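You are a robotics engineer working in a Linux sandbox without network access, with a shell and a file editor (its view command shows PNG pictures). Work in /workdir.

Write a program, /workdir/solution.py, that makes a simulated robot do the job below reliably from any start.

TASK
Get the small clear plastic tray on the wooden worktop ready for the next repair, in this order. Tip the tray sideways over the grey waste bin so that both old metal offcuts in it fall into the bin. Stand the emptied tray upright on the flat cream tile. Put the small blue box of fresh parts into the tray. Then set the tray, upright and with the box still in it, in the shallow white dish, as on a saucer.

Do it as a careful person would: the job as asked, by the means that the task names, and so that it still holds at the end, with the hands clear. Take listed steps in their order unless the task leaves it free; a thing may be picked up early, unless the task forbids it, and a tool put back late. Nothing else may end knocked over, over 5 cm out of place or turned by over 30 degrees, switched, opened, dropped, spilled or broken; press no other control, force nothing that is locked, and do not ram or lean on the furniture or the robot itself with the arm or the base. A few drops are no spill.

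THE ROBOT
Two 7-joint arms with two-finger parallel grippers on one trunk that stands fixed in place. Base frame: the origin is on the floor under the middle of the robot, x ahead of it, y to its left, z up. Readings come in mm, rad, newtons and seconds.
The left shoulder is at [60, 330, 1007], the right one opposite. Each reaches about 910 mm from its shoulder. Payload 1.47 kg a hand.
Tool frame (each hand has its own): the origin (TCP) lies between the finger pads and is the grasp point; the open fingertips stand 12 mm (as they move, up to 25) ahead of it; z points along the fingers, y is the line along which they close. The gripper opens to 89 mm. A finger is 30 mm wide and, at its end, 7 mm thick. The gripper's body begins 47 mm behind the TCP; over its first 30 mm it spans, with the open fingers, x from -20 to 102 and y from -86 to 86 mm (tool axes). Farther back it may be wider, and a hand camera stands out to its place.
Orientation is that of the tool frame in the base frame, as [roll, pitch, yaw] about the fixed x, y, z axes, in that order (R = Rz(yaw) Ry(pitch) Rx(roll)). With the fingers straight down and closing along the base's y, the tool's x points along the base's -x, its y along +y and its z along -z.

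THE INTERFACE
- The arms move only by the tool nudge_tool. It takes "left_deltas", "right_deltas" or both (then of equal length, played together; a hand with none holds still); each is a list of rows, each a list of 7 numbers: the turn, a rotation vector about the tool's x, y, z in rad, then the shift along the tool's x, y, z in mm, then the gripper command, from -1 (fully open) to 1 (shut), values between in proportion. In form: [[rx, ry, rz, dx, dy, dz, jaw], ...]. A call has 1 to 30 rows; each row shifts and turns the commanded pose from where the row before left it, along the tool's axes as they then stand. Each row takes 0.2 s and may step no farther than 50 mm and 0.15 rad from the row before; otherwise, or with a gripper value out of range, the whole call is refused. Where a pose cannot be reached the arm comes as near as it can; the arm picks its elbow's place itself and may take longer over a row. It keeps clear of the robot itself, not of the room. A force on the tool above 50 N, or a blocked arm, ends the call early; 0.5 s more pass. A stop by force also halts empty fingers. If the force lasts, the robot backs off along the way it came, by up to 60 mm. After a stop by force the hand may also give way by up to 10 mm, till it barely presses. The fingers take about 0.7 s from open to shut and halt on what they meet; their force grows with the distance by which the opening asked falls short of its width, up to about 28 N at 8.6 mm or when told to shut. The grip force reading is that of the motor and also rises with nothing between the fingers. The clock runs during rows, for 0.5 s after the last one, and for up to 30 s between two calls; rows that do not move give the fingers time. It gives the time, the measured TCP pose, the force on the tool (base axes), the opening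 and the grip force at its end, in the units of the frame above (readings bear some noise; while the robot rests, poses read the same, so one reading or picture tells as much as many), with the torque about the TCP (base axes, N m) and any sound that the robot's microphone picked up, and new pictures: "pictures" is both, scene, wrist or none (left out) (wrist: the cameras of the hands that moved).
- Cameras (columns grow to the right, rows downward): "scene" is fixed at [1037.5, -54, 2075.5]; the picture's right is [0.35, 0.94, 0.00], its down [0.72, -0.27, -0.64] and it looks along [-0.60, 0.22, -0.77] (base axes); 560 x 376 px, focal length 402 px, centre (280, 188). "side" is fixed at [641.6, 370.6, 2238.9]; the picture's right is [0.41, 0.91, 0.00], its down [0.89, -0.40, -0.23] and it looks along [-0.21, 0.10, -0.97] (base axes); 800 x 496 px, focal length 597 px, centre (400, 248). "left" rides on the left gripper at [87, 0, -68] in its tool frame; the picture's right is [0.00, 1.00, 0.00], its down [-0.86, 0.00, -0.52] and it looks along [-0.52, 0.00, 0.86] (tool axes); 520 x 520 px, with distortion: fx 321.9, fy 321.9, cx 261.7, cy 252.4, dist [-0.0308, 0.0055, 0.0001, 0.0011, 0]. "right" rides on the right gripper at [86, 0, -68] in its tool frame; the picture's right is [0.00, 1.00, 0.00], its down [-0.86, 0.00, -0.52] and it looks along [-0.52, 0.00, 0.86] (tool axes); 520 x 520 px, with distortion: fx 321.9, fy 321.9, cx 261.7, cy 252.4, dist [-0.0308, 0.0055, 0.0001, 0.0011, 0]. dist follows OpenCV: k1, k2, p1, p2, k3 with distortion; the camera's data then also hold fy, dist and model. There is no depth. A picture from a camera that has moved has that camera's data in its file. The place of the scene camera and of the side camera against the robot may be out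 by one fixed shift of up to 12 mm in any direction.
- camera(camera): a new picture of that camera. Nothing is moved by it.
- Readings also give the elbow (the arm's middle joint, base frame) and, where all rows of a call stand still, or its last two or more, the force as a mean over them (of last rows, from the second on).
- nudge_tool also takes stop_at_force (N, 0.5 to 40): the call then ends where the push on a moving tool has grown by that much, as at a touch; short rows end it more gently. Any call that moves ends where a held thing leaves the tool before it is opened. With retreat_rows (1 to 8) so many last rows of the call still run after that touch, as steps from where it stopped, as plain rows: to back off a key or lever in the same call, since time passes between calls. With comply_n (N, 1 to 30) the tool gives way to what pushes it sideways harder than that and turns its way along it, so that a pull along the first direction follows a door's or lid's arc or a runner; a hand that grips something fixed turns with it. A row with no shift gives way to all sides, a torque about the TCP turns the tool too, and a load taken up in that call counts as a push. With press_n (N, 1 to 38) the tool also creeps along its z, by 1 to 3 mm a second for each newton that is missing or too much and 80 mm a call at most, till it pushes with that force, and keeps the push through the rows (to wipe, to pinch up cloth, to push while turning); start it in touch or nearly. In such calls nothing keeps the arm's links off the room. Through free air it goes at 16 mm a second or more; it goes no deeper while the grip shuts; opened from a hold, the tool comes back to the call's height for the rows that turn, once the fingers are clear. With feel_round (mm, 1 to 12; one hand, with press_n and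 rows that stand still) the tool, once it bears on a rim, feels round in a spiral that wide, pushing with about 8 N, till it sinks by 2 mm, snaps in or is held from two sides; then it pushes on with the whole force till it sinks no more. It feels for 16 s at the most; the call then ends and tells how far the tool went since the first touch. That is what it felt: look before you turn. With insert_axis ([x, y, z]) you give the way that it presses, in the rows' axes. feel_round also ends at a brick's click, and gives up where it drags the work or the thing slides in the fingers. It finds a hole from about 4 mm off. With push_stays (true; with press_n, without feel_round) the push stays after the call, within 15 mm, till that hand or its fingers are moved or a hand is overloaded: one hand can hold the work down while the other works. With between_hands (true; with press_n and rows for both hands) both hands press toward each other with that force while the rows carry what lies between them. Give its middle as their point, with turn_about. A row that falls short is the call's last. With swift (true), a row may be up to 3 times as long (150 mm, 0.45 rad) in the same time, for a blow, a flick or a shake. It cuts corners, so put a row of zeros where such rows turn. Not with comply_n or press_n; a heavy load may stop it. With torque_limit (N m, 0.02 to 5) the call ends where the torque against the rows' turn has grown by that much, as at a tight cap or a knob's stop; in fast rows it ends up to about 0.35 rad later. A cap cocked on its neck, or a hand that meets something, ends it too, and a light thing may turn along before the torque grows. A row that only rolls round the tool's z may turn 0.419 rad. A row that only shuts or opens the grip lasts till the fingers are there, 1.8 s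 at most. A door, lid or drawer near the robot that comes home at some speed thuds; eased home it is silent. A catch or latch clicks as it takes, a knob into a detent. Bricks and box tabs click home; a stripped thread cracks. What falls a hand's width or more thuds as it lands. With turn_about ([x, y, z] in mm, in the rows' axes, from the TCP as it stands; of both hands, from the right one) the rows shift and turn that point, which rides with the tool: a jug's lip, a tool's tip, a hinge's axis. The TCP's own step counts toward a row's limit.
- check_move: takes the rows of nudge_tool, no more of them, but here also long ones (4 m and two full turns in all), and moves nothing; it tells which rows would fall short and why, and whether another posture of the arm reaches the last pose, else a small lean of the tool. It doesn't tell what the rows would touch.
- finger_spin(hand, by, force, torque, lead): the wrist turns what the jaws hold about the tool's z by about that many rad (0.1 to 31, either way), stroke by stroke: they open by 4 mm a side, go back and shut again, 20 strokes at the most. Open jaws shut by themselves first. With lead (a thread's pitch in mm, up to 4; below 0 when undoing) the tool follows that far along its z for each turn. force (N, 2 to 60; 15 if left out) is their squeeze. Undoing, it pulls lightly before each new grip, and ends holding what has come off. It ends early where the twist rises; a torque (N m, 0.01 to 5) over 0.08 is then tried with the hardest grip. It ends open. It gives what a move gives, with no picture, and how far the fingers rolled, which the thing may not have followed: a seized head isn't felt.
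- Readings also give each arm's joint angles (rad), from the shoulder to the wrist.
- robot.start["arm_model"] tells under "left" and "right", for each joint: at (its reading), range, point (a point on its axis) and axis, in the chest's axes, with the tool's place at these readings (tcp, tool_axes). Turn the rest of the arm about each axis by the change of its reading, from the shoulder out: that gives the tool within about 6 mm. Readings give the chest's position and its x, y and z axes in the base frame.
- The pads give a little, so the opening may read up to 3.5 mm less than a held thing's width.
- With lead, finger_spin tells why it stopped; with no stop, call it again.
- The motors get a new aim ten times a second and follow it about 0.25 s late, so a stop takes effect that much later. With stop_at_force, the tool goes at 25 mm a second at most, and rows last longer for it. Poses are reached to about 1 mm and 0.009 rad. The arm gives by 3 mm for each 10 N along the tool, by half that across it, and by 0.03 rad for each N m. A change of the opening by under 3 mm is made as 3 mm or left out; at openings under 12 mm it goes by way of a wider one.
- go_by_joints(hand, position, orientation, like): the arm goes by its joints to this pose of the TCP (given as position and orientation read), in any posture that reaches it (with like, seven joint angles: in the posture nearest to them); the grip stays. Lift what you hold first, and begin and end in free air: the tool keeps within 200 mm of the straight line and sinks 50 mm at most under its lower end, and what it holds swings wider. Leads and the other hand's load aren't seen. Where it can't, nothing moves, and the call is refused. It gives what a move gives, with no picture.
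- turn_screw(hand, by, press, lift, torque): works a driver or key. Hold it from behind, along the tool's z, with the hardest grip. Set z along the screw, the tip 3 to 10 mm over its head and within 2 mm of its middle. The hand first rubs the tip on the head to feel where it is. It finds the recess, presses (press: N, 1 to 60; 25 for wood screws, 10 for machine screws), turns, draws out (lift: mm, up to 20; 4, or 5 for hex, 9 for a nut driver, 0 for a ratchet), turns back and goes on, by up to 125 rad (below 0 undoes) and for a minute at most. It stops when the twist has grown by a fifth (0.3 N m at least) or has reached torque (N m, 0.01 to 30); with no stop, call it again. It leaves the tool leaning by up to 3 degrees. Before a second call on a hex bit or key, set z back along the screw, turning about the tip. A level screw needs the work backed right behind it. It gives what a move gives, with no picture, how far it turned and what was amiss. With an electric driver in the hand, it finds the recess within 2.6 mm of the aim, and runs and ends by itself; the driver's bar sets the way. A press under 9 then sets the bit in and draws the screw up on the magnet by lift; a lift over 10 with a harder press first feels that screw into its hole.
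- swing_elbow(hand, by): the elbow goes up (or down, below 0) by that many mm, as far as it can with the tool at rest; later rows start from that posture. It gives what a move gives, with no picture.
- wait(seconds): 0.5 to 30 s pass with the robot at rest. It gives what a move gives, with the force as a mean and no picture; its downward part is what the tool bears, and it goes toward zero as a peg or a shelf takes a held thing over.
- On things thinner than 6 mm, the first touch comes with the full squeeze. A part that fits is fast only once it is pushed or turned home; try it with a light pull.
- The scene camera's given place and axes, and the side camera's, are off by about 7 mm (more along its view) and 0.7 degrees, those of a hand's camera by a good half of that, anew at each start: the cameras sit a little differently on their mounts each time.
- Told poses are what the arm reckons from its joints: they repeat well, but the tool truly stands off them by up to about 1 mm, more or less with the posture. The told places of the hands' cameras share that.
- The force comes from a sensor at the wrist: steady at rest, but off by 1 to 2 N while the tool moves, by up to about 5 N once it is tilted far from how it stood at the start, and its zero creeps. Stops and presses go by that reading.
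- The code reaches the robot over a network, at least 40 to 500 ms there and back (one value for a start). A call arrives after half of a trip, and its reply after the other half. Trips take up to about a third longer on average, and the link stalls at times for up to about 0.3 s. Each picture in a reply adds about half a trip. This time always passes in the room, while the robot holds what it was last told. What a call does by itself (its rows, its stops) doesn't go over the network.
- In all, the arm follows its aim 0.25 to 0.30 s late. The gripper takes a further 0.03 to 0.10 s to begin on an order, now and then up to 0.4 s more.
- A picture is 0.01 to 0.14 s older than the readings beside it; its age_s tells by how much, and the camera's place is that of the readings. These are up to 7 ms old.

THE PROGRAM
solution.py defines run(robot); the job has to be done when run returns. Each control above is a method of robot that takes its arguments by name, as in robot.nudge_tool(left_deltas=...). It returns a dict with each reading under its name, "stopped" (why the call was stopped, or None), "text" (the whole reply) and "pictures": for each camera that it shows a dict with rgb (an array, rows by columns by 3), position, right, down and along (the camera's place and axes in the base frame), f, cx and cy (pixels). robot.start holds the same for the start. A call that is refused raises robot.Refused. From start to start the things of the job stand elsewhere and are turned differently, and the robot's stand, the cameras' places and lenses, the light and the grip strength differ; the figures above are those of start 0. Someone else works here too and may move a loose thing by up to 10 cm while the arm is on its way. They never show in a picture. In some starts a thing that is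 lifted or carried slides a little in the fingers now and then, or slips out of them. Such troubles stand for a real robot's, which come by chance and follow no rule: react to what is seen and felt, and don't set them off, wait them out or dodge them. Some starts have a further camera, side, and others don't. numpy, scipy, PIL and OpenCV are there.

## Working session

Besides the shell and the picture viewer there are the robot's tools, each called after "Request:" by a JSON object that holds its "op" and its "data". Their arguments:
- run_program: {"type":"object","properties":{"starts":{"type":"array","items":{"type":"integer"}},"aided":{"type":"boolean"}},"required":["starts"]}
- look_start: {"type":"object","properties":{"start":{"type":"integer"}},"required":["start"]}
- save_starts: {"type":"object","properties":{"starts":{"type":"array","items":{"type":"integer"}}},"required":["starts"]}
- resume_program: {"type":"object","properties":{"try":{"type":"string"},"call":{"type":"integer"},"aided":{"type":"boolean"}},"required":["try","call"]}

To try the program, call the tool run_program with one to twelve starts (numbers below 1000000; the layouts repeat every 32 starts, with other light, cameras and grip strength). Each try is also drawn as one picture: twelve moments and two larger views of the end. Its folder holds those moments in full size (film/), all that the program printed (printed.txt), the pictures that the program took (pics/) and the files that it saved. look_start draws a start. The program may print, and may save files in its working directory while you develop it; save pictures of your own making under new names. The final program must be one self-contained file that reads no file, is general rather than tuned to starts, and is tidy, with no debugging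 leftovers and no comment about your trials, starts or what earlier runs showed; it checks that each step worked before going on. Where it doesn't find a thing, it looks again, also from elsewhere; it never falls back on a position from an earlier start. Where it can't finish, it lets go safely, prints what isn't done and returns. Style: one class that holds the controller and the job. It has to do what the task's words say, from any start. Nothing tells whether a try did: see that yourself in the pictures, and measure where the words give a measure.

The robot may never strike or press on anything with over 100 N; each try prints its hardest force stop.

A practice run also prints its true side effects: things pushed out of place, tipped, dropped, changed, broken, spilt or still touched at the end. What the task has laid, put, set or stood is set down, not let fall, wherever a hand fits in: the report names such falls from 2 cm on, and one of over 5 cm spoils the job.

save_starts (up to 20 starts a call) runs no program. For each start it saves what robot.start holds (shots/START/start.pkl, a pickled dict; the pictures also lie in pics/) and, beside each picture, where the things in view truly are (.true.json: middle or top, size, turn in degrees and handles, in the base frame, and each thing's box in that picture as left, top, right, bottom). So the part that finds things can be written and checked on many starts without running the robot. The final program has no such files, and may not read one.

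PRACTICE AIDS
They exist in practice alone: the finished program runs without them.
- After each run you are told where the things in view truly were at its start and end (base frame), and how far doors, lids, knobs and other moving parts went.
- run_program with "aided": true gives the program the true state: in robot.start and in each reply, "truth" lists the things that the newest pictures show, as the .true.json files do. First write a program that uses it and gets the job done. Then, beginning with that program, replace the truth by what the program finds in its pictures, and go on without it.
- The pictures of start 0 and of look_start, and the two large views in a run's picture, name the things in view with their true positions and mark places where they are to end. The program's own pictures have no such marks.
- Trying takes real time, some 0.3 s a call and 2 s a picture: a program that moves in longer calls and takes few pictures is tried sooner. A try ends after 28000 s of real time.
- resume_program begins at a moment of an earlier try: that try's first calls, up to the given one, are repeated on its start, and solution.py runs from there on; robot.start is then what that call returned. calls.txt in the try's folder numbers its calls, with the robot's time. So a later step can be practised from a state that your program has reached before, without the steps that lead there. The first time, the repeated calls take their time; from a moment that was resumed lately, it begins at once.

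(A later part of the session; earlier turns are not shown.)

```bash
cd /workdir; cat src/10_head.py src/20_arm.py
```

```text
"""Empty the parts tray into the bin, stand it on the tile, put the box in it and set it in the dish.

Lengths are in mm and angles in rad. A pose is a 4 x 4 matrix. A thing's own frame lies in the
middle of its foot, with x along its longer side and z upward.
"""
import itertools
from types import SimpleNamespace

import cv2
import numpy as np
from scipy.spatial.transform import Rotation

HANDS = ("left", "right")
UP = np.array([0.0, 0.0, 1.0])

# The things of the job: outer sizes, and the wall and floor of the two that are hollow.
SIZE = {"tray": (85, 60, 18), "tile": (100, 76, 12), "box": (48, 46, 34), "dish": (110, 80, 16)}
HOLLOW = ("tray", "dish")
WALL, FLOOR = 3.0, 4.0
BIN_HEIGHT, BIN_FOOT, BIN_RIM = 270.0, 95.0, 120.0

# The workbench, as lower and upper corners in its own frame: from the front corner of the
# worktop, x along the front edge and y toward the wall.
WORKTOP_Z = 895.0
WORK_MIDDLE = np.array([420.0, 180.0, 0.0])
FURNITURE = {
    "worktop": ((0, 0, -30), (1500, 620, 0)),
    "cupboard": ((0, 0, -895), (1500, 620, -30)),
    "wall": ((-1500, 620, -895), (1500, 700, 1500)),
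    "shelf": ((0, 360, 400), (1500, 620, 427)),
    "stock": ((180, 385, 427), (1500, 620, 485)),
    "cabinet": ((581, 117, 0), (1090, 300, 230)),
    "handles": ((612, 85, 0), (1060, 117, 205)),
}
# The robot's own plate, mast and head, in the base frame.
STAND = (((-130, -450, 600), (150, 450, 750)), ((-100, -40, 750), (-20, 40, 1480)), ((-140, -90, 1450), (60, 90, 1700)))


# ---------------------------------------------------------------------------------- geometry

def pose(position=(0, 0, 0), turn=(0, 0, 0)):
    """Poses from positions and rotation vectors; both may be stacked."""
    position, turn = np.broadcast_arrays(np.asarray(position, float), np.asarray(turn, float))
    result = np.zeros(position.shape[:-1] + (4, 4))
    turns = Rotation.from_rotvec(turn.reshape(-1, 3).copy()).as_matrix()
    result[..., :3, :3] = turns.reshape(position.shape + (3,))
    result[..., :3, 3] = position
    result[..., 3, 3] = 1
    return result


def upright(position, yaw):
    return pose(position, np.multiply.outer(yaw, UP))


def inverse(frame):
    return np.linalg.inv(frame)


def transform(frame, points):
    return np.asarray(points, float) @ np.swapaxes(frame[..., :3, :3], -1, -2) + frame[..., None, :3, 3]


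def shifted(frame, offset):
    return pose(offset) @ frame


def turned(frame, turn):
    """The pose turned about its own origin by a rotation vector in base axes."""
    result = pose(turn=turn) @ frame
    result[..., :3, 3] = frame[..., :3, 3]
    return result


def yaw_of(frame):
    return np.arctan2(frame[..., 1, 0], frame[..., 0, 0])


def lean_of(frame):
    return np.arccos(np.clip(frame[..., 2, 2], -1, 1))


def wrap(angle, period=2 * np.pi):
    return (angle + period / 2) % period - period / 2


def length(vectors):
    return np.linalg.norm(vectors, axis=-1)


def difference(start, end):
    """The shift and the rotation vector, in base axes, that lead from one pose to another."""
    turn = end[..., :3, :3] @ np.swapaxes(start[..., :3, :3], -1, -2)
    vector = Rotation.from_matrix(turn.reshape(-1, 3, 3)).as_rotvec().reshape(turn.shape[:-1])
    return end[..., :3, 3] - start[..., :3, 3], vector


def grid(*axes):
    return np.stack(np.meshgrid(*axes, indexing="ij"), -1).reshape(-1, len(axes))


def solid(frame, low, high, kind="block"):
    """A block, an open-topped block ("hollow") or the bin's cone ("bin"), between two corners."""
    low, high = np.asarray(low, float), np.asarray(high, float)
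    centre = frame @ pose((low + high) / 2)
    return SimpleNamespace(frame=centre, back=inverse(centre), half=(high - low) / 2, kind=kind)


def thing_solid(name, frame):
    if name == "bin":
        return solid(frame, (-BIN_RIM, -BIN_RIM, 0), (BIN_RIM, BIN_RIM, BIN_HEIGHT), "bin")
    x, y, z = SIZE[name]
    return solid(frame, (-x / 2, -y / 2, 0), (x / 2, y / 2, z), "hollow" if name in HOLLOW else "block")


def distance(solids, points):
    """The distance of each point from the nearest solid; negative within one."""
    flat = np.ascontiguousarray(np.reshape(points, (-1, 3)).T, np.float32)
    nearest = np.full(flat.shape[1], 1e4, np.float32)
    for body in solids:
        back, half = body.back.astype(np.float32), body.half.astype(np.float32)
        local = back[:3, :3] @ flat + back[:3, 3:]
        beyond = np.abs(local) - half[:, None]
        if body.kind == "bin":
            flare = np.clip(local[2] / half[2] + 1, 0, 2) * (BIN_RIM - BIN_FOOT) / 2
            beyond = np.stack([np.abs(np.hypot(local[0], local[1]) - BIN_FOOT - flare + 5) - 5, beyond[2]])
        gap = np.sqrt((np.maximum(beyond, 0) ** 2).sum(0)) + np.minimum(beyond.max(0), 0)
        if body.kind == "hollow":
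            above_floor = local[2] + half[2] - FLOOR
            from_wall = np.hypot(np.maximum(-beyond[:2].max(0) - WALL, 0), np.maximum(beyond[2], 0))
            inside = beyond[:2].max(0) < -WALL
            gap = np.where(inside, np.minimum(above_floor, from_wall), gap)
        np.minimum(nearest, gap, out=nearest)
    return nearest.reshape(np.shape(points)[:-1])


def entry(low, high, start, rays):
    """How far along each ray it enters the block between two corners; infinite where it misses."""
    enter, leave = 0, np.inf
    for axis in range(3):
        rate = 1 / (rays[..., axis] + 1e-9)
        first, second = (low[axis] - start[..., axis]) * rate, (high[axis] - start[..., axis]) * rate
        enter, leave = np.maximum(enter, np.minimum(first, second)), np.minimum(leave, np.maximum(first, second))
    return np.where(enter < leave, enter, np.inf)


def hidden(solids, eye, points):
    """Which points a solid hides from the eye."""
    result = np.zeros(np.shape(points)[:-1], bool)
    for body in solids:
        start = transform(body.back, [eye])[0]
        rays = transform(body.back, points) - start
        if body.kind == "bin":
            for share in np.linspace(0, 1, 12):
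                along = ((2 * share - 1) * body.half[2] - start[2]) / (rays[..., 2] + 1e-9)
                radius = length(start[:2] + along[..., None] * rays[..., :2])
                result |= (radius < BIN_FOOT + share * (BIN_RIM - BIN_FOOT) + 5) & (along > 0) & (along < 0.99)
        else:
            result |= entry(-body.half, body.half, start, rays) < 1 - 2 / length(rays)
    return result


# ----------------------------------------------------------------------------- arm and hand

GAP_OPEN = 88.8
# Chains of spheres over the right arm's links, from the shoulder with all joints at zero:
# (joint that carries it, radius, points). The left arm is its mirror image.
LINKS = (
    (0, 52, ((0, 0, -200), (0, 0, 0))),
    (1, 45, ((0, 75, 0), (0, 75, 110), (0, 0, 110), (0, 0, 180))),
    (2, 44, ((20, 15, 230), (52, 35, 293), (52, -60, 293))),
    (3, 44, ((15, -70, 335), (-25, -72, 378), (-25, 0, 378), (-25, 0, 480))),
    (4, 39, ((-25, -25, 515), (-25, -55, 560), (-25, -52, 635))),
    (5, 41, ((-25, 15, 635), (-101, 0, 632), (-101, 0, 700))),
    (5, 38, ((-60, 3, 655), (-60, 3, 656))),
    (5, 25, ((-118, 0, 618), (-118, 0, 619))),
)
# Spheres (x, y, z, radius) over the hand's body and camera, in the tool frame.
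PALM = np.array([(90, 0, -78, 21), (60, 0, -103, 9), (-37, 0, -89, 22), (-37, 0, -107, 22), (0, 0, -165, 39),
                 (5, 0, -69, 25)] + [(x, side * y, z, radius) for side in (-1, 1) for x, y, z, radius in (
                     (5, 27, -70, 25), (-10, 40, -57, 10), (20, 40, -57, 10), (2, 18, -100, 33),
                     (0, 11, -133, 37), (0, 45, -158, 12))], float)
# Spheres over a finger, from the middle of its pad's end.
FINGER = np.array([(x, 3.5, -3, 3.5) for x in (-12, 0, 12)]
                  + [(x, 6, z, 6) for x in (-9.5, 9.5) for z in (-14, -26, -38)] + [(0, 6, -50, 13)], float)
# Joint ranges narrower than the arm's own keep it off the stretched and the folded postures.
EASY_LOW = np.array([-2.9, -1.6, -2.9, 0.35, -2.9, -1.3, -2.9])
EASY_HIGH = np.array([2.9, 1.6, 2.9, 2.52, 2.9, 2.7, 2.9])


def fingertip(gap):
    """How far the fingertips stand ahead of the TCP: the fingers swing on 55 mm links."""
    return np.sqrt(55 ** 2 - (gap / 2 - 9) ** 2) - 30


def hand_spheres(gaps):
    gaps = np.asarray(gaps, float)
    finger = FINGER + np.column_stack([0 * gaps, gaps / 2, fingertip(gaps), 0 * gaps])[:, None]
    known = (0, 13, 45, 71, 89)
    knuckle = np.column_stack([0 * gaps, np.interp(gaps, known, (43, 50, 62, 71, 76)),
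                               np.interp(gaps, known, (-43, -44, -48, -57, -65)), 0 * gaps + 10])[:, None]
    finger = np.concatenate([finger, knuckle, (knuckle + finger[:, -1:]) / 2], 1)
    return np.concatenate([np.tile(PALM, (len(gaps), 1, 1)), finger, finger * (1, -1, 1, 1)], 1)


def make_arm(start, hand):
    """The arm's joint axes, tool and body spheres in the base frame, with all joints at zero."""
    model = start["arm_model"][hand]
    chest = pose(start["chest position"])
    chest[:3, :3] = np.transpose(start["chest axes"])
    axes = np.array(model["axis"]) @ chest[:3, :3].T
    arm = SimpleNamespace(hand=hand, axes=axes / length(axes)[:, None], points=transform(chest, model["point"]))
    undo = link_poses(arm, -np.array([model["at"]]))[0]
    arm.axes = (undo[:, :3, :3] @ arm.axes[..., None])[..., 0]
    arm.points = transform(undo, arm.points[:, None])[:, 0]
    tool_turn = Rotation.from_matrix(np.transpose(model["tool_axes"])).as_rotvec()
    arm.tool = undo[6] @ chest @ pose(model["tcp"], tool_turn)
    mirror = (1, -1 if hand == "left" else 1, 1)
    spheres = []
    for joint, radius, chain in LINKS:
        chain = np.array(chain) * mirror + arm.points[0]
        spheres.append((joint, *chain[0], radius))
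        for first, last in zip(chain, chain[1:]):
            count = int(round(length(last - first) / 42))
            spheres += [(joint, *point, radius) for point in np.linspace(first, last, count + 1)[1:]]
    spheres = np.array(spheres)
    arm.carrier, arm.centres, arm.radii = spheres[:, 0].astype(int), spheres[:, 1:4], spheres[:, 4]
    arm.rest = np.array(start[hand + "_joint angles"])
    return arm


def link_poses(arm, joints):
    links = np.zeros((len(joints), 7, 4, 4))
    cross = np.cross(np.eye(3), arm.axes[:, None])
    sine, cosine = np.sin(joints)[..., None, None], np.cos(joints)[..., None, None]
    links[..., :3, :3] = np.eye(3) + sine * cross + (1 - cosine) * (cross @ cross)
    links[..., :3, 3] = arm.points - (links[..., :3, :3] * arm.points[:, None]).sum(-1)
    links[..., 3, 3] = 1
    for joint in range(1, 7):
        links[:, joint] = links[:, joint - 1] @ links[:, joint]
    return links


def arm_centres(arm, links):
    return np.concatenate([transform(links[:, joint], arm.centres[arm.carrier == joint]) for joint in range(6)], 1)


def same_posture(arm, first, second):
    centres = arm_centres(arm, link_poses(arm, np.array([first, second])))
    return length(centres[0] - centres[1]).max() < 25 and np.abs(first - second)[4:].max() < 0.5


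def solve_joints(arm, goals, joints, rounds):
    """Least joint motion toward the tool poses, as the arm itself moves; and which were reached."""
    for last in np.arange(rounds + 1) == rounds:
        links = link_poses(arm, joints)
        tools = links[:, 6] @ arm.tool
        twist = np.cross(tools[:, :3, :3], goals[..., :3, :3], axis=-2).sum(-1) / 2
        error = np.concatenate([(goals[..., :3, 3] - tools[:, :3, 3]) / 300, twist], 1)
        if last:
            facing = (tools[:, :3, :3] * goals[..., :3, :3]).sum((1, 2)) > 2
            return joints, facing & (length(error) < 0.004)
        axes = (links[..., :3, :3] * arm.axes[:, None]).sum(-1)
        pivots = (links[..., :3, :3] * arm.points[:, None]).sum(-1) + links[..., :3, 3]
        columns = np.concatenate([np.cross(axes, tools[:, None, :3, 3] - pivots) / 300, axes], 2)
        damping = np.eye(6) * (1e-4 + 0.02 * length(error) ** 2)[:, None, None]
        step = (columns @ np.linalg.solve(np.swapaxes(columns, 1, 2) @ columns + damping, error[..., None]))[..., 0]
        step *= np.minimum(1, 0.5 / (np.abs(step).max(1, keepdims=True) + 1e-9))
        joints = np.clip(joints + step, EASY_LOW, EASY_HIGH)


def rows_through(start, goals, step):
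    """Rows without their gripper command that lead through the poses, starting and ending gently."""
    poses = np.array([start, *goals])
    shifts, turns = difference(poses[:-1], poses[1:])
    marks = np.concatenate([[0], np.cumsum(np.maximum(length(shifts), 300 * length(turns)) / step + 1e-6)])
    speeds = np.ones(int(marks[-1]) + 2)
    speeds[[0, -1]] = 0.5
    places = np.concatenate([[0], np.cumsum(speeds)]) * marks[-1] / speeds.sum()
    legs = np.clip(np.searchsorted(marks, places) - 1, 0, len(goals) - 1)
    shares = ((places - marks[legs]) / np.diff(marks)[legs])[:, None]
    poses = shifted(turned(poses[legs], shares * turns[legs]), shares * shifts[legs])
    shifts, turns = difference(np.eye(4), inverse(poses[:-1]) @ poses[1:])
    return np.hstack([turns, shifts])


def arm_solids(arm, joints):
    """Blocks around an arm that stands still."""
    links = link_poses(arm, np.array([joints]))
    hand = hand_spheres([GAP_OPEN])[0]
    centres = np.concatenate([arm_centres(arm, links)[0], transform(links[0, 6] @ arm.tool, hand[:, :3])])
    radii = np.concatenate([arm.radii, hand[:, 3]])[:, None]
    groups = np.concatenate([arm.carrier, np.full(len(hand), 6)])
    return [solid(np.eye(4), (centres - radii)[part].min(0), (centres + radii)[part].max(0))
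            for part in (groups <= 1, (groups == 2) | (groups == 3), (groups == 4) | (groups == 5), groups == 6)]


# ---------------------------------------------------------------------------------- planning
#
# Ways of moving are weighed many at a time. A set of plans is a dict of arrays with one row for
# each plan: its joints, tool pose, finger gap and cost so far, the poses it has passed ("path"),
# and, where it has to do with a thing, the tool's pose in that thing's frame ("grip").
#
# Room is the distance from obstacles, stretched for the parts that are meant to work near
# small things, so that one limit serves for the arm, the hand and the fingers.

ABOVE, HOVER, RELEASE = 42.0, 4.0, 9.0
POUR_TILT = np.radians(128)


def choose(plans, index):
    return {key: value[index] for key, value in plans.items()}


def count(plans):
    return len(plans["cost"])


def repeat(plans, times):
    return choose(plans, np.repeat(np.arange(count(plans)), times))


def cheapest(plans, number, per=None, each=3):
    """The cheapest plans; with per, only so many of those that share that field's value."""
    plans = choose(plans, np.argsort(plans["cost"]))
    if per and count(plans):
        order = np.argsort(plans[per], kind="stable")
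        rank = np.arange(len(order)) - np.searchsorted(plans[per][order], plans[per][order])
        plans = choose(plans, np.sort(order[rank < each]))
    return choose(plans, slice(number))


def promising(plans, number, random):
    """A draw of so many plans that favours the cheap ones but keeps their variety."""
    return choose(plans, np.argsort(plans["cost"] - random.gumbel(0, 1.5, count(plans)))[:number])


def hand_room(world, tools, gaps, grips=None, held=None):
    centres, radii = transform(tools, hand_spheres(gaps)[..., :3]), hand_spheres([0])[0, :, 3]
    stretch = np.where(radii < 7, 6.0, 2.5)
    if held:
        x, y, z = SIZE[held]
        corners = grid(np.linspace(2 - x / 2, x / 2 - 2, 4), np.linspace(2 - y / 2, y / 2 - 2, 3), (7, z - 2))
        centres = np.concatenate([centres, transform(tools @ inverse(grips), corners)], 1)
        radii, stretch = np.append(radii, np.full(len(corners), 2)), np.append(stretch, np.full(len(corners), 6))
    tall, low = (distance(solids, centres) - radii for solids in (world.tall, world.low))
    return (stretch * np.minimum(tall / 2, low)).min(1)


def room(arm, world, joints, gaps, grips=None, held=None):
    links = link_poses(arm, joints)
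    tools, centres = links[:, 6] @ arm.tool, arm_centres(arm, links)
    moving = arm.carrier >= 2
    tall, low = (distance(solids, centres[:, moving]) - arm.radii[moving] for solids in (world.tall, world.low))
    palm = np.vstack([PALM[:6], (0, 0, -10, 60)])
    others = arm.carrier <= 3
    own = length(transform(tools, palm[:, :3])[:, :, None] - centres[:, None, others]) - palm[:, 3:] - arm.radii[others]
    camera = length(transform(tools, palm[:1, :3]) - centres[:, arm.carrier == 4]) - palm[0, 3] - 39
    return np.minimum.reduce([tall.min(1), 1.5 * low.min(1), own.min((1, 2)) - 15, camera.min(1),
                              hand_room(world, tools, gaps, grips, held)])


def strain(joints, space):
    """What it costs to stand so near to obstacles and to the ends of the joints' ranges."""
    slack = np.minimum(joints - EASY_LOW, EASY_HIGH - joints).min(1)
    return (20 / np.maximum(space, 1)) ** 2 + 1.5 * ramp(slack, 0.35, 0)


def in_range(arm, tools):
    return length(tools[:, :3, 3] - 247 * tools[:, :3, 2] - arm.points[0]) < 720


def find_postures(arm, world, plans, random):
    """The plans with joints that put the tool at its pose clear of everything, in several postures each."""
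    plans = choose(plans, in_range(arm, plans["tool"]))
    plans = choose(plans, hand_room(world, plans["tool"], plans["gap"]) > world.least)
    plans = repeat(plans, min(700 // max(count(plans), 1) + 6, 60))
    seeds = random.normal((0, 0.3, 0, 1.6, 0, 0.7, 0), (0.6, 0.4, 0.6, 0.4, 1.0, 0.8, 1.5), (count(plans), 7))
    toward = plans["tool"][:, :3, 3] - arm.points[0]
    seeds[:, 0] += np.arctan2(toward[:, 1], toward[:, 0]) * arm.axes[0, 2]
    plans["joints"], reached = solve_joints(arm, plans["tool"], np.clip(seeds, EASY_LOW, EASY_HIGH), 22)
    plans = choose(plans, reached)
    space = room(arm, world, plans["joints"], plans["gap"])
    plans["cost"] = plans["cost"] + strain(plans["joints"], space) + 0.1 * (plans["joints"][:, [0, 2, 4]] ** 2).sum(1)
    plans["path"] = plans["tool"][:, None]
    return choose(plans, space > world.least)


def follow(arm, world, plans, goals, held=None):
    """The plans that can go on straight to their goal poses, as they stand there."""
    goals = np.broadcast_to(goals, plans["tool"].shape)
    shift, turn = difference(plans["tool"], goals)
    steps = np.ceil(np.maximum(length(shift) / 22, length(turn) / 0.1) + 1e-6)
    joints, worst = plans["joints"].copy(), np.zeros(count(plans))
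    alive = np.ones(count(plans), bool)
    for step in itertools.count(1):
        on = np.flatnonzero(alive & (steps >= step))
        if not len(on):
            break
        share = (step / steps[on])[:, None]
        tools = shifted(turned(plans["tool"][on], share * turn[on]), share * shift[on])
        moved, reached = solve_joints(arm, tools, joints[on], 3)
        space = room(arm, world, moved, plans["gap"][on], plans["grip"][on], held)
        jump = np.abs(moved - joints[on]).max(1)
        worst[on] = np.maximum(worst[on], strain(moved, space) + 3 * ramp(jump, 0.15, 0.4))
        alive[on], joints[on] = reached & (space > world.least) & (jump < 0.4), moved
    cost = plans["cost"] + 0.5 * worst + 0.02 * steps
    path = np.concatenate([plans["path"], goals[:, None]], 1)
    return choose({**plans, "joints": joints, "tool": goals, "cost": cost, "path": path}, alive)


def travel(arm, world, plans, key, random, held):
    """The plans that can reach the poses in their field key over a random point, level with the higher end."""
    shift, turn = difference(plans["tool"], plans[key])
    share = np.clip(0.5 - shift[:, 2:] / 200 + random.normal(0, 0.2, (count(plans), 1)), 0, 1)
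    spread = random.choice((0, 30, 70), (count(plans), 1))
    offset = share * shift + spread * random.normal(0, 1, shift.shape)
    offset[:, 2] = np.maximum(shift[:, 2], 0) + spread[:, 0] * random.uniform(0, 1, count(plans))
    plans = follow(arm, world, plans, shifted(turned(plans["tool"], share * turn), offset), held)
    return follow(arm, world, plans, plans[key], held)


def grips_for(name, depth):
    """Tool poses on a thing, with the fingers reaching so deep below its top, and their gaps.

    The tool leans within the plane of the gripped faces. A thing is taken across its width
    or, if it is hollow, by pinching a wall.
    """
    x, y, z = SIZE[name]
    holds = []
    for turn in range(4):
        heading, width = turn * np.pi / 2, (y, x)[turn % 2]
        if width < 70:
            holds.append((heading, (0, 0), width, 76, 0))
        if name in HOLLOW:
            wall = np.array([-np.sin(heading), np.cos(heading)]) * (width - WALL) / 2
            holds += [(heading, side * wall, WALL, 16, 1.5) for side in (-1, 1)]
    rows = []
    for (heading, place, width, gap, cost), lean in itertools.product(holds, np.radians(np.arange(-20, 71, 10))):
        grip = upright((*place, 0), heading) @ pose(turn=(0, -lean, 0)) @ pose(turn=(np.pi, 0, 0))
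        contact = (-15 * np.clip(lean / 0.5, -1, 1), 0, fingertip(width) - 5)
        grip[:2, 3] -= (grip[:3, :3] @ contact)[:2]
        tips = FLOOR + 3.5 if width == WALL else z - depth
        grip[2, 3] = tips + fingertip(width) * np.cos(lean) + 15 * abs(np.sin(lean))
        rows.append((grip, width, gap, cost + (lean - 0.45) ** 2 + (lean < -0.1)))
    grips, widths, gaps, costs = (np.array(column, float) for column in zip(*rows))
    return {"grip": grips, "width": widths, "gap": gaps, "cost": costs}


def twisted(grips, skews, widths):
    """The grips turned about the upright through their fingertips."""
    tips = grips @ pose(np.multiply.outer(fingertip(widths) - 5, UP))
    return turned(tips, np.multiply.outer(skews, UP)) @ inverse(tips) @ grips


def drawn_back(tools, back):
    return tools @ pose(np.multiply.outer(-back, UP))


def skewed(grips, skews):
    """Each grip at each of these angles to the thing. Closing takes up most of a small angle."""
    grips = repeat(grips, len(skews))
    skews, pinched = np.resize(skews, count(grips)), grips["width"] == WALL
    small = np.abs(skews) < 0.5
    grips["open"] = twisted(grips["grip"], skews, grips["width"])
    grips["grip"] = twisted(grips["grip"], skews * np.where(small, 0.35, 1) * ~pinched, grips["width"])
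    grips["gap"] = np.minimum(grips["gap"] + 30 * np.abs(skews), 86)
    grips["cost"], grips["kind"] = grips["cost"] + 8 * np.abs(skews), np.arange(len(skews))
    return choose(grips, small | ~pinched)


def plan_ends(arm, world, plans, name, spots):
    """Each plan with each of the spots, (pose, cost), at which its hand could let the thing go."""
    plans = repeat(plans, len(spots))
    plans["spot"] = np.arange(count(plans)) % len(spots)
    frames, costs = (np.array(column)[plans["spot"]] for column in zip(*spots))
    plans["end"], plans["cost"] = shifted(frames @ plans["grip"], HOVER * UP), plans["cost"] + costs
    plans = choose(plans, in_range(arm, plans["end"]))
    return choose(plans, hand_room(world, plans["end"], plans["width"] + RELEASE, plans["grip"], name) > world.least)


def plan_reach(arm, world, grips, frame, random):
    """Plans that stand at a grip on the thing. Their path leads back out, to where the approach begins."""
    plans = find_postures(arm, world, {**grips, "tool": frame @ grips["open"]}, random)
    plans = repeat(promising(plans, 150, random), 2)
    plans["gripping"] = plans["joints"]
    plans["origin"], plans["back"] = np.arange(count(plans)) // 2, np.resize((90.0, 25.0), count(plans))
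    plans["cost"] = plans["cost"] - plans["back"] / 100
    plans = follow(arm, world, plans, shifted(plans["tool"], ABOVE * UP))
    plans = follow(arm, world, plans, drawn_back(plans["tool"], plans["back"]))
    plans = cheapest(plans, 150, "origin", 1)
    return {**plans, "origin": np.arange(count(plans))}


def plan_lift(arm, world, reaches, step):
    """The same plans with the thing gripped and lifted."""
    plans = {**reaches, "joints": reaches["gripping"], "tool": reaches["path"][:, 0], "gap": reaches["width"],
             "path": reaches["path"][:, :1]}
    plans = follow(arm, world, plans, shifted(plans["tool"], step.lift * UP))
    return follow(arm, world, plans, shifted(plans["tool"], step.lift / 2 * UP), step.name)


def plan_set_down(arm, world, plans, step, spots, random, budget):
    """The plans that can carry the held thing to one of the spots and lower it there."""
    plans = promising(plan_ends(arm, world, plans, step.name, spots), budget, random)
    plans = repeat(plans, min(budget // max(count(plans), 1), 100))
    back = random.choice((110.0, 110.0, 60.0, 20.0), count(plans)) * bool(step.host)
    plans["above"] = shifted(plans["end"], step.lift * UP)
    plans["look"], plans["cost"] = drawn_back(plans["above"], back), plans["cost"] - back / 100
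    plans = travel(arm, world, plans, "look", random, step.name)
    for key in ("above", "end"):
        plans = follow(arm, world, plans, plans[key], step.name)
    return cheapest(plans, budget)


def plan_pour(arm, world, plans, bin_frame, random, budget):
    """The plans that can bring the tray over the bin, tip it over sideways and right it again.

    It tips toward a corner away from the hand, so that the offcuts fall clear of the fingers.
    """
    plans = repeat(plans, 4 * budget // max(count(plans), 1))
    number, grips = count(plans), plans["grip"]
    closing = np.arctan2(grips[:, 1, 1], grips[:, 0, 1])
    side = np.where(plans["width"] > WALL, random.choice((-1, 1), number), -np.sign((grips[:, :2, 3] * grips[:, :2, 1]).sum(1)))
    spout = closing + np.pi / 2 + side * -random.uniform(0.7, 1.15, number)
    lip = np.column_stack([40 * np.cos(spout), 36 * np.sin(spout), np.full(number, SIZE["tray"][2])])
    held = inverse(upright(lip, spout)) @ grips
    spots = random.uniform((-25, -25, 30), (25, 25, 170), (number, 3))
    toward = bin_frame[:3, 3] - arm.points[0]
    for key, share in (("level", 0), ("full", 1)):
        tipped = pose(turn=(0, share * POUR_TILT, 0)) @ held
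        pointing = np.arctan2(tipped[:, 1, 2], tipped[:, 0, 2]) if share else yaw_of(held)
        heading = np.arctan2(toward[1], toward[0]) + random.normal(0, 0.5, number) - pointing
        place = bin_frame[:3, 3] + BIN_HEIGHT * UP + np.minimum(spots, (99, 99, 60 + 200 * share))
        plans[key] = upright(place, heading) @ tipped
    shift, turn = difference(plans["level"], plans["full"])
    plans["half"] = shifted(turned(plans["level"], turn / 2), shift / 2)
    plans["cost"] = plans["cost"] + spots[:, 2] / 60 + length(spots[:, :2]) / 80
    plans = choose(plans, in_range(arm, plans["level"]) & in_range(arm, plans["full"]))
    plans = choose(plans, hand_room(world, plans["full"], plans["gap"], plans["grip"], "tray") > 2 * world.least)
    plans = travel(arm, world, promising(plans, budget, random), "level", random, "tray")
    for key in ("half", "full", "half", "level"):
        plans = follow(arm, world, plans, plans[key], "tray")
    return cheapest(plans, budget)


def plan_route(arm, world, start, goal, gap, random):
    """Postures that lead from start to goal by straight moves of the joints, or None."""
    def rate(first, last):
        first, last = np.broadcast_arrays(first, last)
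        postures = np.linspace(first, last, 24, axis=1).reshape(-1, 7)
        space = room(arm, world, postures, np.full(len(postures), gap)).reshape(len(first), -1)
        cost = np.abs(last - first) @ (1, 1, 0.5, 0.7, 0.3, 0.3, 0.15) + ((30 / np.maximum(space, 1)) ** 2).mean(1)
        return np.where(space.min(1) > least, cost, np.inf)

    least = min(2 * world.least, room(arm, world, np.array([start, goal]), np.full(2, gap)).min() - 2)
    if rate(start[None], goal[None])[0] < np.inf:
        return [goal]
    vias = start + np.clip(random.uniform(-0.3, 1.3, (500, 1)), 0, 1) * (goal - start)
    vias += random.normal((0, -1, 0, 0, 0, 0, 0), 1.2, vias.shape) * random.uniform(0.1, 0.5, (len(vias), 1))
    vias = np.clip(vias, EASY_LOW, EASY_HIGH)
    vias = vias[room(arm, world, vias, np.full(len(vias), gap)) > 3 * world.least][:250]
    if not len(vias):
        return None
    out, home = rate(start, vias), rate(vias, goal)
    if (out + home).min() < np.inf:
        return [vias[(out + home).argmin()], goal]
    first, second = grid(np.argsort(out)[:20], np.argsort(home)[:20]).T
    total = out[first] + rate(vias[first], vias[second]) + home[second]
    best = total.argmin()
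    return [vias[first[best]], vias[second[best]], goal] if total[best] < np.inf else None
```

```bash
cd /workdir; cat src/30_see.py src/40_steps.py src/50_job.py
```

```text
# ---------------------------------------------------------------------------------- pictures

def make_view(picture):
    """A picture as maps of tint (0 on wood, lower toward blue) and log brightness, with its camera."""
    camera = np.eye(4)
    axes = np.column_stack([picture["right"], picture["down"], picture["along"]])
    camera[:3, :3], camera[:3, 3] = Rotation.from_matrix(axes).as_matrix(), picture["position"]
    rgb = cv2.GaussianBlur(np.asarray(picture["rgb"], np.float32), (0, 0), 0.8) + 6
    warmth, light = np.log(rgb[..., 0] / rgb[..., 2]), np.log(rgb.mean(2))
    wooden = (warmth > 0.5) & (warmth < 1.1) & (light > 3.5)
    for _ in range(3):
        wood = np.median(warmth[wooden]) if wooden.sum() > 500 else 0.65
        wooden = (np.abs(warmth - wood) < 0.15) & (light > 3.5)
    wood_light = np.median(light[wooden]) if wooden.sum() > 500 else np.median(light)
    return SimpleNamespace(camera=camera, focal=np.array([picture["f"], picture.get("fy", picture["f"])]),
                           centre=np.array([picture["cx"], picture["cy"]]) - 0.5,
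                           dist=picture.get("dist", np.zeros(5)), blockers=[],
                           maps=np.dstack([warmth - wood, light - wood_light]).astype(np.float32))


def project(view, points):
    local = transform(inverse(view.camera), points)
    depth = np.maximum(local[..., 2], 1e-3)
    x, y = np.clip(local[..., 0] / depth, -2, 2), np.clip(local[..., 1] / depth, -2, 2)
    k1, k2, p1, p2, k3 = view.dist
    square = x * x + y * y
    gain = 1 + square * (k1 + square * (k2 + square * k3))
    bent = np.stack([x * gain + 2 * p1 * x * y + p2 * (square + 2 * x * x),
                     y * gain + 2 * p2 * x * y + p1 * (square + 2 * y * y)], -1)
    return (bent * view.focal + view.centre).astype(np.float32)


def sample(view, points):
    """Tint and brightness where the picture shows these points (rows by columns by 3); NaN outside it."""
    return cv2.remap(view.maps, project(view, points), None, cv2.INTER_LINEAR,
                     borderMode=cv2.BORDER_CONSTANT, borderValue=(np.nan, np.nan))


def ramp(values, zero, one):
    return np.clip((values - zero) / (one - zero), 0, 1)


def plan_view(view, frame, xs, ys, height, blockers=()):
    """The picture laid onto a level plane of the frame; NaN where it shows something else."""
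    points = transform(frame, grid(xs, ys, [height])).reshape(len(xs), len(ys), 3)
    maps = sample(view, points)
    maps[hidden(blockers, view.camera[:3, 3], points)] = np.nan
    return maps[..., 0], maps[..., 1]


def correlate(evidence, pattern):
    return cv2.filter2D(np.nan_to_num(evidence).astype(np.float32), -1, pattern.astype(np.float32),
                        borderType=cv2.BORDER_CONSTANT)


def outline(body, eye, spacing, corner=0.0):
    """Points on the outline of a block as the eye sees it, and outward directions across it."""
    eye = transform(body.back, [eye])[0]
    points, normals = [np.zeros((0, 3))], [np.zeros((0, 3))]
    for axis, first, second in itertools.product(range(3), (-1, 1), (-1, 1)):
        a, b = (axis + 1) % 3, (axis + 2) % 3
        reach = body.half[axis] - corner
        if (first * eye[a] > body.half[a]) == (second * eye[b] > body.half[b]) or (corner and axis == 2):
            continue
        edge = np.zeros((max(int(2 * reach / spacing), 2), 3))
        edge[:, axis] = np.linspace(-reach, reach, len(edge) + 2)[1:-1]
        edge[:, a], edge[:, b] = first * body.half[a], second * body.half[b]
        across = np.cross(np.eye(3)[axis], edge - eye)
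        points.append(edge)
        normals.append(across * (np.sign((across * edge).sum(1)) / length(across))[:, None])
    return transform(body.frame, np.concatenate(points)), np.concatenate(normals) @ body.frame[:3, :3].T


def edges(view, points, normals, rate, blockers=()):
    """Edge points that a view shows, with the rule that rates the step from inside to outside."""
    eye = view.camera[:3, 3]
    shown = np.ones(len(points), bool)
    for offset in (-2, 2):
        shown &= ~hidden([*blockers, *view.blockers], eye, points + offset * normals)
    shown &= ~np.isnan(sample(view, points[None])[0, :, 0])
    pixel = length(points - eye)[:, None] / view.focal[0]
    return SimpleNamespace(view=view, points=points[shown], steps=(normals * pixel)[shown], rate=rate)


def to_warmer(step):
    return np.tanh(step[..., 0] / 0.35)


def to_cooler(step):
    return np.tanh(-step[..., 0] / 0.35)


def to_brighter(step):
    return np.tanh(step[..., 1] / 0.8)


def any_step(step):
    return np.tanh(np.hypot(step[..., 0], step[..., 1]) / 0.3)


def edge_scores(groups, motions, width):
    """How well the edges lie on steps in their pictures after each of the motions."""
    total, count = np.zeros(len(motions)), 0
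    for group in groups:
        if len(group.points):
            pixels = np.maximum(1.2, width / length(group.steps))[:, None]
            inner, outer = (sample(group.view, transform(motions, group.points + side * pixels * group.steps))
                            for side in (-1, 1))
            total += np.nansum(group.rate(outer - inner), 1)
            count += len(group.points)
    return total / max(count, 1)


def fit_edges(model, guess, spans, finest=0.1):
    """The pose near the guess whose model edges fit best, and its score.

    model(pose) gives the edges; spans tells how far to search along and about the pose's own axes.
    """
    spans = np.array(spans, float)
    free = spans > 0
    steps = np.zeros((7 ** free.sum(), 6))
    steps[:, free] = grid(*[np.linspace(-1, 1, 7)] * free.sum())
    while True:
        offsets = steps * spans
        trials = guess @ pose(offsets[:, :3], offsets[:, 3:])
        spacing = spans[:3].max() / 3
        scores = edge_scores(model(guess), trials @ inverse(guess), 0.7 * spacing) - 1e-4 * length(steps)
        guess = trials[scores.argmax()]
        if spacing < finest:
            return guess, scores.max()
        spans *= 0.5


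def furniture(bench, names=FURNITURE):
    return [solid(bench, *FURNITURE[name]) for name in names]


def search_bench(views, random):
    """The bench's pose, roughly: where its wood and its blue cabinet explain the colours best."""
    eyes, rays, tints = [], [], []
    for view in views:
        rows, columns = view.maps.shape[:2]
        pixels = grid(np.linspace(8, columns - 8, 26), np.linspace(8, rows - 8, 20))
        local = np.column_stack([(pixels - view.centre) / view.focal, np.ones(len(pixels))])
        rays.append(local @ view.camera[:3, :3].T)
        eyes.append(np.tile(view.camera[:3, 3], (len(pixels), 1)))
        tints.append(sample(view, (eyes[-1] + 500 * rays[-1])[None])[0, :, 0])
    eyes, rays, tints = (np.concatenate(parts) for parts in (eyes, rays, tints))
    wood, blue = np.nan_to_num(ramp(np.abs(tints), 0.3, 0.15)), np.nan_to_num(ramp(tints, -0.75, -0.9))

    def benches(trials):
        return upright(trials * (1, 1, 0) + WORKTOP_Z * UP, trials[:, 2]) @ pose(-WORK_MIDDLE)

    def scores(trials):
        back = inverse(benches(trials))
        start = transform(back, eyes).astype(np.float32)
        along = (rays @ np.swapaxes(back[:, :3, :3], 1, 2)).astype(np.float32)
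        top, shelf, cabinet = (entry(*FURNITURE[name], start, along) for name in ("worktop", "shelf", "cabinet"))
        planks = np.minimum(top, shelf)
        return (planks < cabinet) @ (2.5 * wood - 0.5 - blue) + (cabinet < planks) @ (4 * blue - 0.3 - 0.5 * wood)

    trials = random.uniform((100, -900, -np.pi), (1000, 900, np.pi), (5000, 3))
    for spread in (80, 50, 30, 20, 12, 8):
        rated = np.concatenate([scores(part) for part in np.array_split(trials, len(trials) // 100)])
        best = trials[np.argsort(-rated)[:int(spread / 2)]]
        trials = np.concatenate([best, random.choice(best, 600) + random.normal(0, spread, (600, 3)) * (1, 1, 0.002)])
    return benches(best[:1])[0]


def fit_bench(views, guess, reach, blockers=()):
    def model(bench):
        groups = []
        for view, name in itertools.product(views, ("worktop", "shelf", "cabinet")):
            body, = furniture(bench, [name])
            others = furniture(bench, {"worktop", "shelf", "cabinet", "handles"} - {name})
            points, normals = outline(body, view.camera[:3, 3], 8 if name == "cabinet" else 20)
            near = transform(inverse(bench), points)[:, 0] < 900
            rate = to_warmer if name == "cabinet" else to_cooler
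            groups.append(edges(view, points[near], normals[near], rate, [*others, *blockers]))
        return groups

    middle = pose(WORK_MIDDLE)
    found, score = fit_edges(lambda frame: model(frame @ inverse(middle)), guess @ middle,
                             (reach, reach, 0, 0, 0, reach / 500), 0.4)
    return found @ inverse(middle), score


def search_bin(views, bench):
    """The bin's pose, roughly: where a dull grey cone stands on the worktop."""
    cell, score = 5, 0
    xs, ys, span = np.arange(-200, 800, cell), np.arange(-200, 700, cell), np.arange(-160, 161, cell)
    radius = np.hypot(*np.meshgrid(span, span))
    for view, share in itertools.product(views, (0, 0.5, 1)):
        tint, light = plan_view(view, bench, xs, ys, share * BIN_HEIGHT, view.blockers)
        grey = ramp(tint, -0.35, -0.5) * ramp(tint, -0.95, -0.8) * ramp(light, 0.6, 0.3)
        beyond = radius - BIN_FOOT - share * (BIN_RIM - BIN_FOOT)
        score = score + correlate(grey - 0.5 * ramp(tint, -0.35, -0.2), (beyond < 0) - 0.6 * (np.abs(beyond - 20) < 20))
    score[(xs < 50) | (xs > 500)] = score[:, (ys < 50) | (ys > 520)] = -np.inf
    i, j = np.unravel_index(score.argmax(), score.shape)
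    return bench @ pose((xs[i], ys[j], 0))


def fit_bin(views, guess, reach, blockers=()):
    angles = np.linspace(0, 2 * np.pi, 90, endpoint=False)
    ring = np.column_stack([np.cos(angles), np.sin(angles), 0 * angles])

    def model(frame):
        groups = []
        for view in views:
            eye = view.camera[:3, 3]
            foot, rim = frame[:3, 3] + BIN_FOOT * ring, frame[:3, 3] + BIN_RIM * ring + BIN_HEIGHT * UP
            facing = ((eye - foot) * (ring - UP * (BIN_RIM - BIN_FOOT) / BIN_HEIGHT)).sum(1) > 0
            groups.append(edges(view, rim, ring, any_step, blockers))
            for i in np.flatnonzero(facing != np.roll(facing, 1)):
                side = np.linspace(foot[i], rim[i], 25)
                groups.append(edges(view, side, np.tile(ring[i], (25, 1)), to_warmer, blockers))
            if facing.any():
                groups.append(edges(view, foot[facing], ring[facing], to_warmer, blockers))
        return groups

    return fit_edges(model, guess, (reach, reach, 0, 0, 0, 0), 0.4)


# ------------------------------------------------------------------------------------- steps

SQUARE = ((0.0,),)
ASKEW = ((0.0,), (-0.2, 0.2), (-0.4, 0.4, -0.6, 0.6, np.pi / 4))
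EASY, HARD, HOPELESS = 5.0, 9.0, 30.0
# The fingers hold the tray this shallowly to stay over the dish's rim.
DISH_DEPTH = 8
# How far the dish may be moved and turned to make room for the hand.
DISH_SHIFT = (38, np.radians(22))
TILE_YAWS = np.arange(12) * np.pi / 6
BOX_OFFSETS = (-10, 0, 10)


def seat(name):
    """How high over its own foot a thing bears another."""
    return FLOOR if name in HOLLOW else SIZE[name][2]


def lies_in(things, name, host):
    """Whether the one thing stands in or on the other."""
    if name not in things or host not in things:
        return False
    x, y, z = (inverse(things[host]) @ things[name])[:3, 3]
    return abs(x) < SIZE[host][0] / 4 and abs(y) < SIZE[host][1] / 4 and abs(z - seat(host)) < 3


def after(things, name, frame):
    """The things as they will stand when this one has gone there, with what it holds."""
    result = {**things, name: frame}
    if name == "tray" and lies_in(things, "box", "tray"):
        result["box"] = frame @ inverse(things["tray"]) @ things["box"]
    return result


def make_step(name, host, places, depth=14, skews=SQUARE, pour=False):
    """A thing's move to one of several places, (pose, cost) each: on its host, or else in the base frame."""
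    places = [place for place in places if place[1] < min(cost for _, cost in places) + HOPELESS / 2]
    least = min(cost for _, cost in places)
    return SimpleNamespace(name=name, host=host, places=[(frame, cost - least) for frame, cost in places],
                           depth=depth, skews=skews, pour=pour, lift=8.0 if name == "dish" else ABOVE)


def spots_of(step, things):
    base = things[step.host] @ pose(seat(step.host) * UP) if step.host else np.eye(4)
    return [(base @ frame, cost) for frame, cost in step.places]


def tile_step(costs, **details):
    return make_step("tray", "tile", [(upright((0, 0, 0), yaw), cost) for yaw, cost in zip(TILE_YAWS, costs)], **details)


def box_step(costs):
    places = [(upright((x, 0, 0), turn * np.pi / 2), cost + 0.5 * (turn % 2))
              for x, cost in zip(BOX_OFFSETS, costs) for turn in range(4)]
    return make_step("box", "tray", places, 16, ASKEW)


def dish_step():
    places = [(upright((x, y, 0), yaw), abs(x) / 10 + abs(y)) for x, y in ((0, 0), (-4, 0), (4, 0), (0, -3), (0, 3))
              for yaw in (0, np.pi)]
    return make_step("tray", "dish", places, DISH_DEPTH)

# ----------------------------------------------------------------------------------- the job

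class TrayJob:
    """Drives the robot through the job and keeps what it knows of the bench."""

    def __init__(self, robot):
        self.robot = robot
        self.reading = robot.start
        self.random = np.random.default_rng(0)
        self.arms = {hand: make_arm(robot.start, hand) for hand in HANDS}
        self.jaws = dict.fromkeys(HANDS, -1.0)
        self.bench = None
        self.things = {}
        self.clutter = []

    # ------------------------------------------------------------------------------- moving

    def call(self, control, **arguments):
        reply = getattr(self.robot, control)(**arguments)
        if "left_position" in reply:
            self.reading = reply
        return reply

    def tool(self, hand):
        turn = Rotation.from_euler("xyz", self.reading[hand + "_orientation"]).as_rotvec()
        return pose(self.reading[hand + "_position"], turn)

    def joints(self, hand):
        return np.array(self.reading[hand + "_joint angles"])

    def gap(self, hand):
        return self.reading[hand + "_finger_gap"]

    def move(self, hand, goals, step=30.0, **options):
        """Goes straight from pose to pose, at most so many mm a row. Tells why it was stopped, if it was."""
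        rows = [[*row, self.jaws[hand]] for row in rows_through(self.tool(hand), goals, step).tolist()]
        for first in range(0, len(rows), 30):
            stopped = self.call("nudge_tool", **{hand + "_deltas": rows[first:first + 30]}, **options)["stopped"]
            if stopped:
                return stopped
        return None

    def settle(self, hand, goal):
        """Moves the short way to the pose and takes up what is left of the arm's lag."""
        for _ in range(3):
            shift, turn = difference(self.tool(hand), goal)
            if length(shift) < 0.8 and length(turn) < 0.012 or self.move(hand, [goal], 20):
                return

    def set_gap(self, hand, gap):
        self.jaws[hand] = float(np.clip(1 - 2 * gap / GAP_OPEN, -1, 1))
        self.call("nudge_tool", **{hand + "_deltas": [[0, 0, 0, 0, 0, 0, self.jaws[hand]]] * 2})

    def go_to_posture(self, hand, goal):
        """Brings the empty hand to a posture by its joints, round all that is in the way."""
        arm = self.arms[hand]
        for _ in range(4):
            if same_posture(arm, self.joints(hand), goal):
                return True
            start = self.joints(hand)
            route = plan_route(arm, self.world(hand, self.things), start, goal, self.gap(hand), self.random)
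            try:
                for first, last in zip([start, *route], route) if route else ():
                    parts = int(np.ceil(np.abs((last - first) * (1, 1, 1, 1, 0.7, 0.7, 0.5)).max() / 0.5))
                    for posture in np.linspace(first, last, parts + 1)[1:]:
                        tool = link_poses(arm, posture[None])[0, 6] @ arm.tool
                        angles = Rotation.from_matrix(tool[:3, :3]).as_euler("xyz")
                        self.call("go_by_joints", hand=hand, position=tool[:3, 3].tolist(),
                                  orientation=angles.tolist(), like=posture.tolist())
            except self.robot.Refused:
                continue
        return same_posture(arm, self.joints(hand), goal)

    # ----------------------------------------------------------------------------- planning

    def world(self, hand, things, carried=None, least=10.0):
        """What one arm has to keep clear of: the tall things widely, the low ones narrowly."""
        other = self.arms[HANDS[hand == "left"]]
        tall = furniture(self.bench, [name for name in FURNITURE if name != "worktop"]) + [thing_solid("bin", things["bin"])]
        tall += arm_solids(other, other.rest) + [solid(np.eye(4), *part) for part in STAND]
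        gone = (carried, "box") if carried == "tray" and lies_in(things, "box", "tray") else (carried,)
        low = [thing_solid(name, things[name]) for name in SIZE if name in things and name not in gone]
        return SimpleNamespace(tall=tall, low=furniture(self.bench, ["worktop"]) + low + self.clutter, least=least)

    def standing(self, hand, grip, width):
        """The one plan that stands where the arm is now."""
        tool = self.tool(hand)
        fields = {"joints": self.joints(hand), "tool": tool, "path": tool[None], "grip": grip, "gap": width,
                  "width": width, "cost": 0.0, "origin": 0}
        return {key: np.array([value]) for key, value in fields.items()}

    def can_follow(self, hand, goals, grip=np.eye(4), held=None):
        plans, world = self.standing(hand, grip, self.gap(hand)), self.world(hand, self.things, held, 4.0)
        for goal in goals:
            plans = follow(self.arms[hand], world, plans, goal, held)
        return count(plans) > 0

    def plan_step(self, step, things, least=10.0):
        """The cheapest way for either hand to do the step, with the least cost for each of its places."""
        spots = spots_of(step, things)
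        best = SimpleNamespace(step=step, hand=None, cost=HOPELESS, costs=np.full(len(spots), HOPELESS))
        for skews, (hand, arm) in itertools.product(step.skews, self.arms.items()):
            if best.cost < EASY and skews[0]:
                break
            world = self.world(hand, things, step.name, least)
            grips = skewed(grips_for(step.name, step.depth), skews)
            grips = choose(grips, np.isin(grips["kind"], plan_ends(arm, world, grips, step.name, spots)["kind"]))
            reaches = plan_reach(arm, self.world(hand, things, None, least), grips, things[step.name], self.random)
            plans = plan_lift(arm, world, reaches, step)
            if step.pour:
                plans = cheapest(plan_pour(arm, world, plans, things["bin"], self.random, 900), 40, "origin", 1)
            plans = plan_set_down(arm, world, plans, step, spots, self.random, 500)
            np.minimum.at(best.costs, plans["spot"], plans["cost"])
            if count(plans) and plans["cost"][0] < best.cost:
                best.hand, best.cost, best.reach = hand, plans["cost"][0], choose(reaches, plans["origin"][0])
        return best

    def dish_costs(self, things):
        """What it will cost to bring the tray into the dish from each of its places on the tile."""
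        costs = HOPELESS
        for yaw in (0, np.pi):
            tray = things["dish"] @ upright((0, 0, FLOOR + HOVER), yaw) @ pose((7, 0, 0))
            done = {**things, "tray": tray, "box": tray @ pose((max(BOX_OFFSETS), 0, FLOOR))}
            costs = np.minimum(costs, self.plan_step(tile_step(0 * TILE_YAWS, depth=DISH_DEPTH), done).costs)
        return np.minimum(costs, np.roll(costs, len(costs) // 2))

    def free_places(self, name):
        """Poses near a thing at which it would stand on the worktop clear of all else."""
        frame, (x, y, _) = self.things[name], SIZE[name]
        reach, turn = DISH_SHIFT if name == "dish" else (250, np.pi)
        offsets = self.random.uniform(-1, 1, (400, 3)) * (reach, reach, turn)
        offsets = offsets[length(offsets[:, :2]) < reach]
        frames = upright((offsets + frame[:3, 3]) * (1, 1, 0) + WORKTOP_Z * UP, yaw_of(frame) + offsets[:, 2])
        feet = transform(frames, grid(np.linspace(-x, x, 7) / 2, np.linspace(-y, y, 5) / 2, [8]))
        world = self.world(HANDS[0], self.things, name)
        clear = distance(world.tall + world.low[1:], feet).min(1) > 3 + reach / 20
        return frames[clear & (distance(furniture(self.bench, ["cupboard"]), feet - 200 * UP).max(1) < -10)]

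    def plan_shift(self, name, rate):
        """A way to move a thing to a free place where rate(things) is low. Its cost includes that rate."""
        good = []
        for _ in range(4):
            frames = self.free_places(name)[:60]
            places = [(frame, 0) for frame in frames]
            costs = self.plan_step(make_step(name, None, places, skews=ASKEW), self.things).costs if places else []
            for index in np.argsort(costs):
                if costs[index] < HOPELESS and sum(cost < EASY for _, cost in good) < 4:
                    good.append((frames[index], rate(after(self.things, name, frames[index]))))
            if sum(cost < HARD for _, cost in good) >= 2:
                break
        good = [place for place in good if place[1] < HOPELESS]
        if not good:
            return SimpleNamespace(hand=None, cost=HOPELESS)
        way = self.plan_step(make_step(name, None, good, skews=ASKEW), self.things)
        way.cost += min(cost for _, cost in good)
        return way
```

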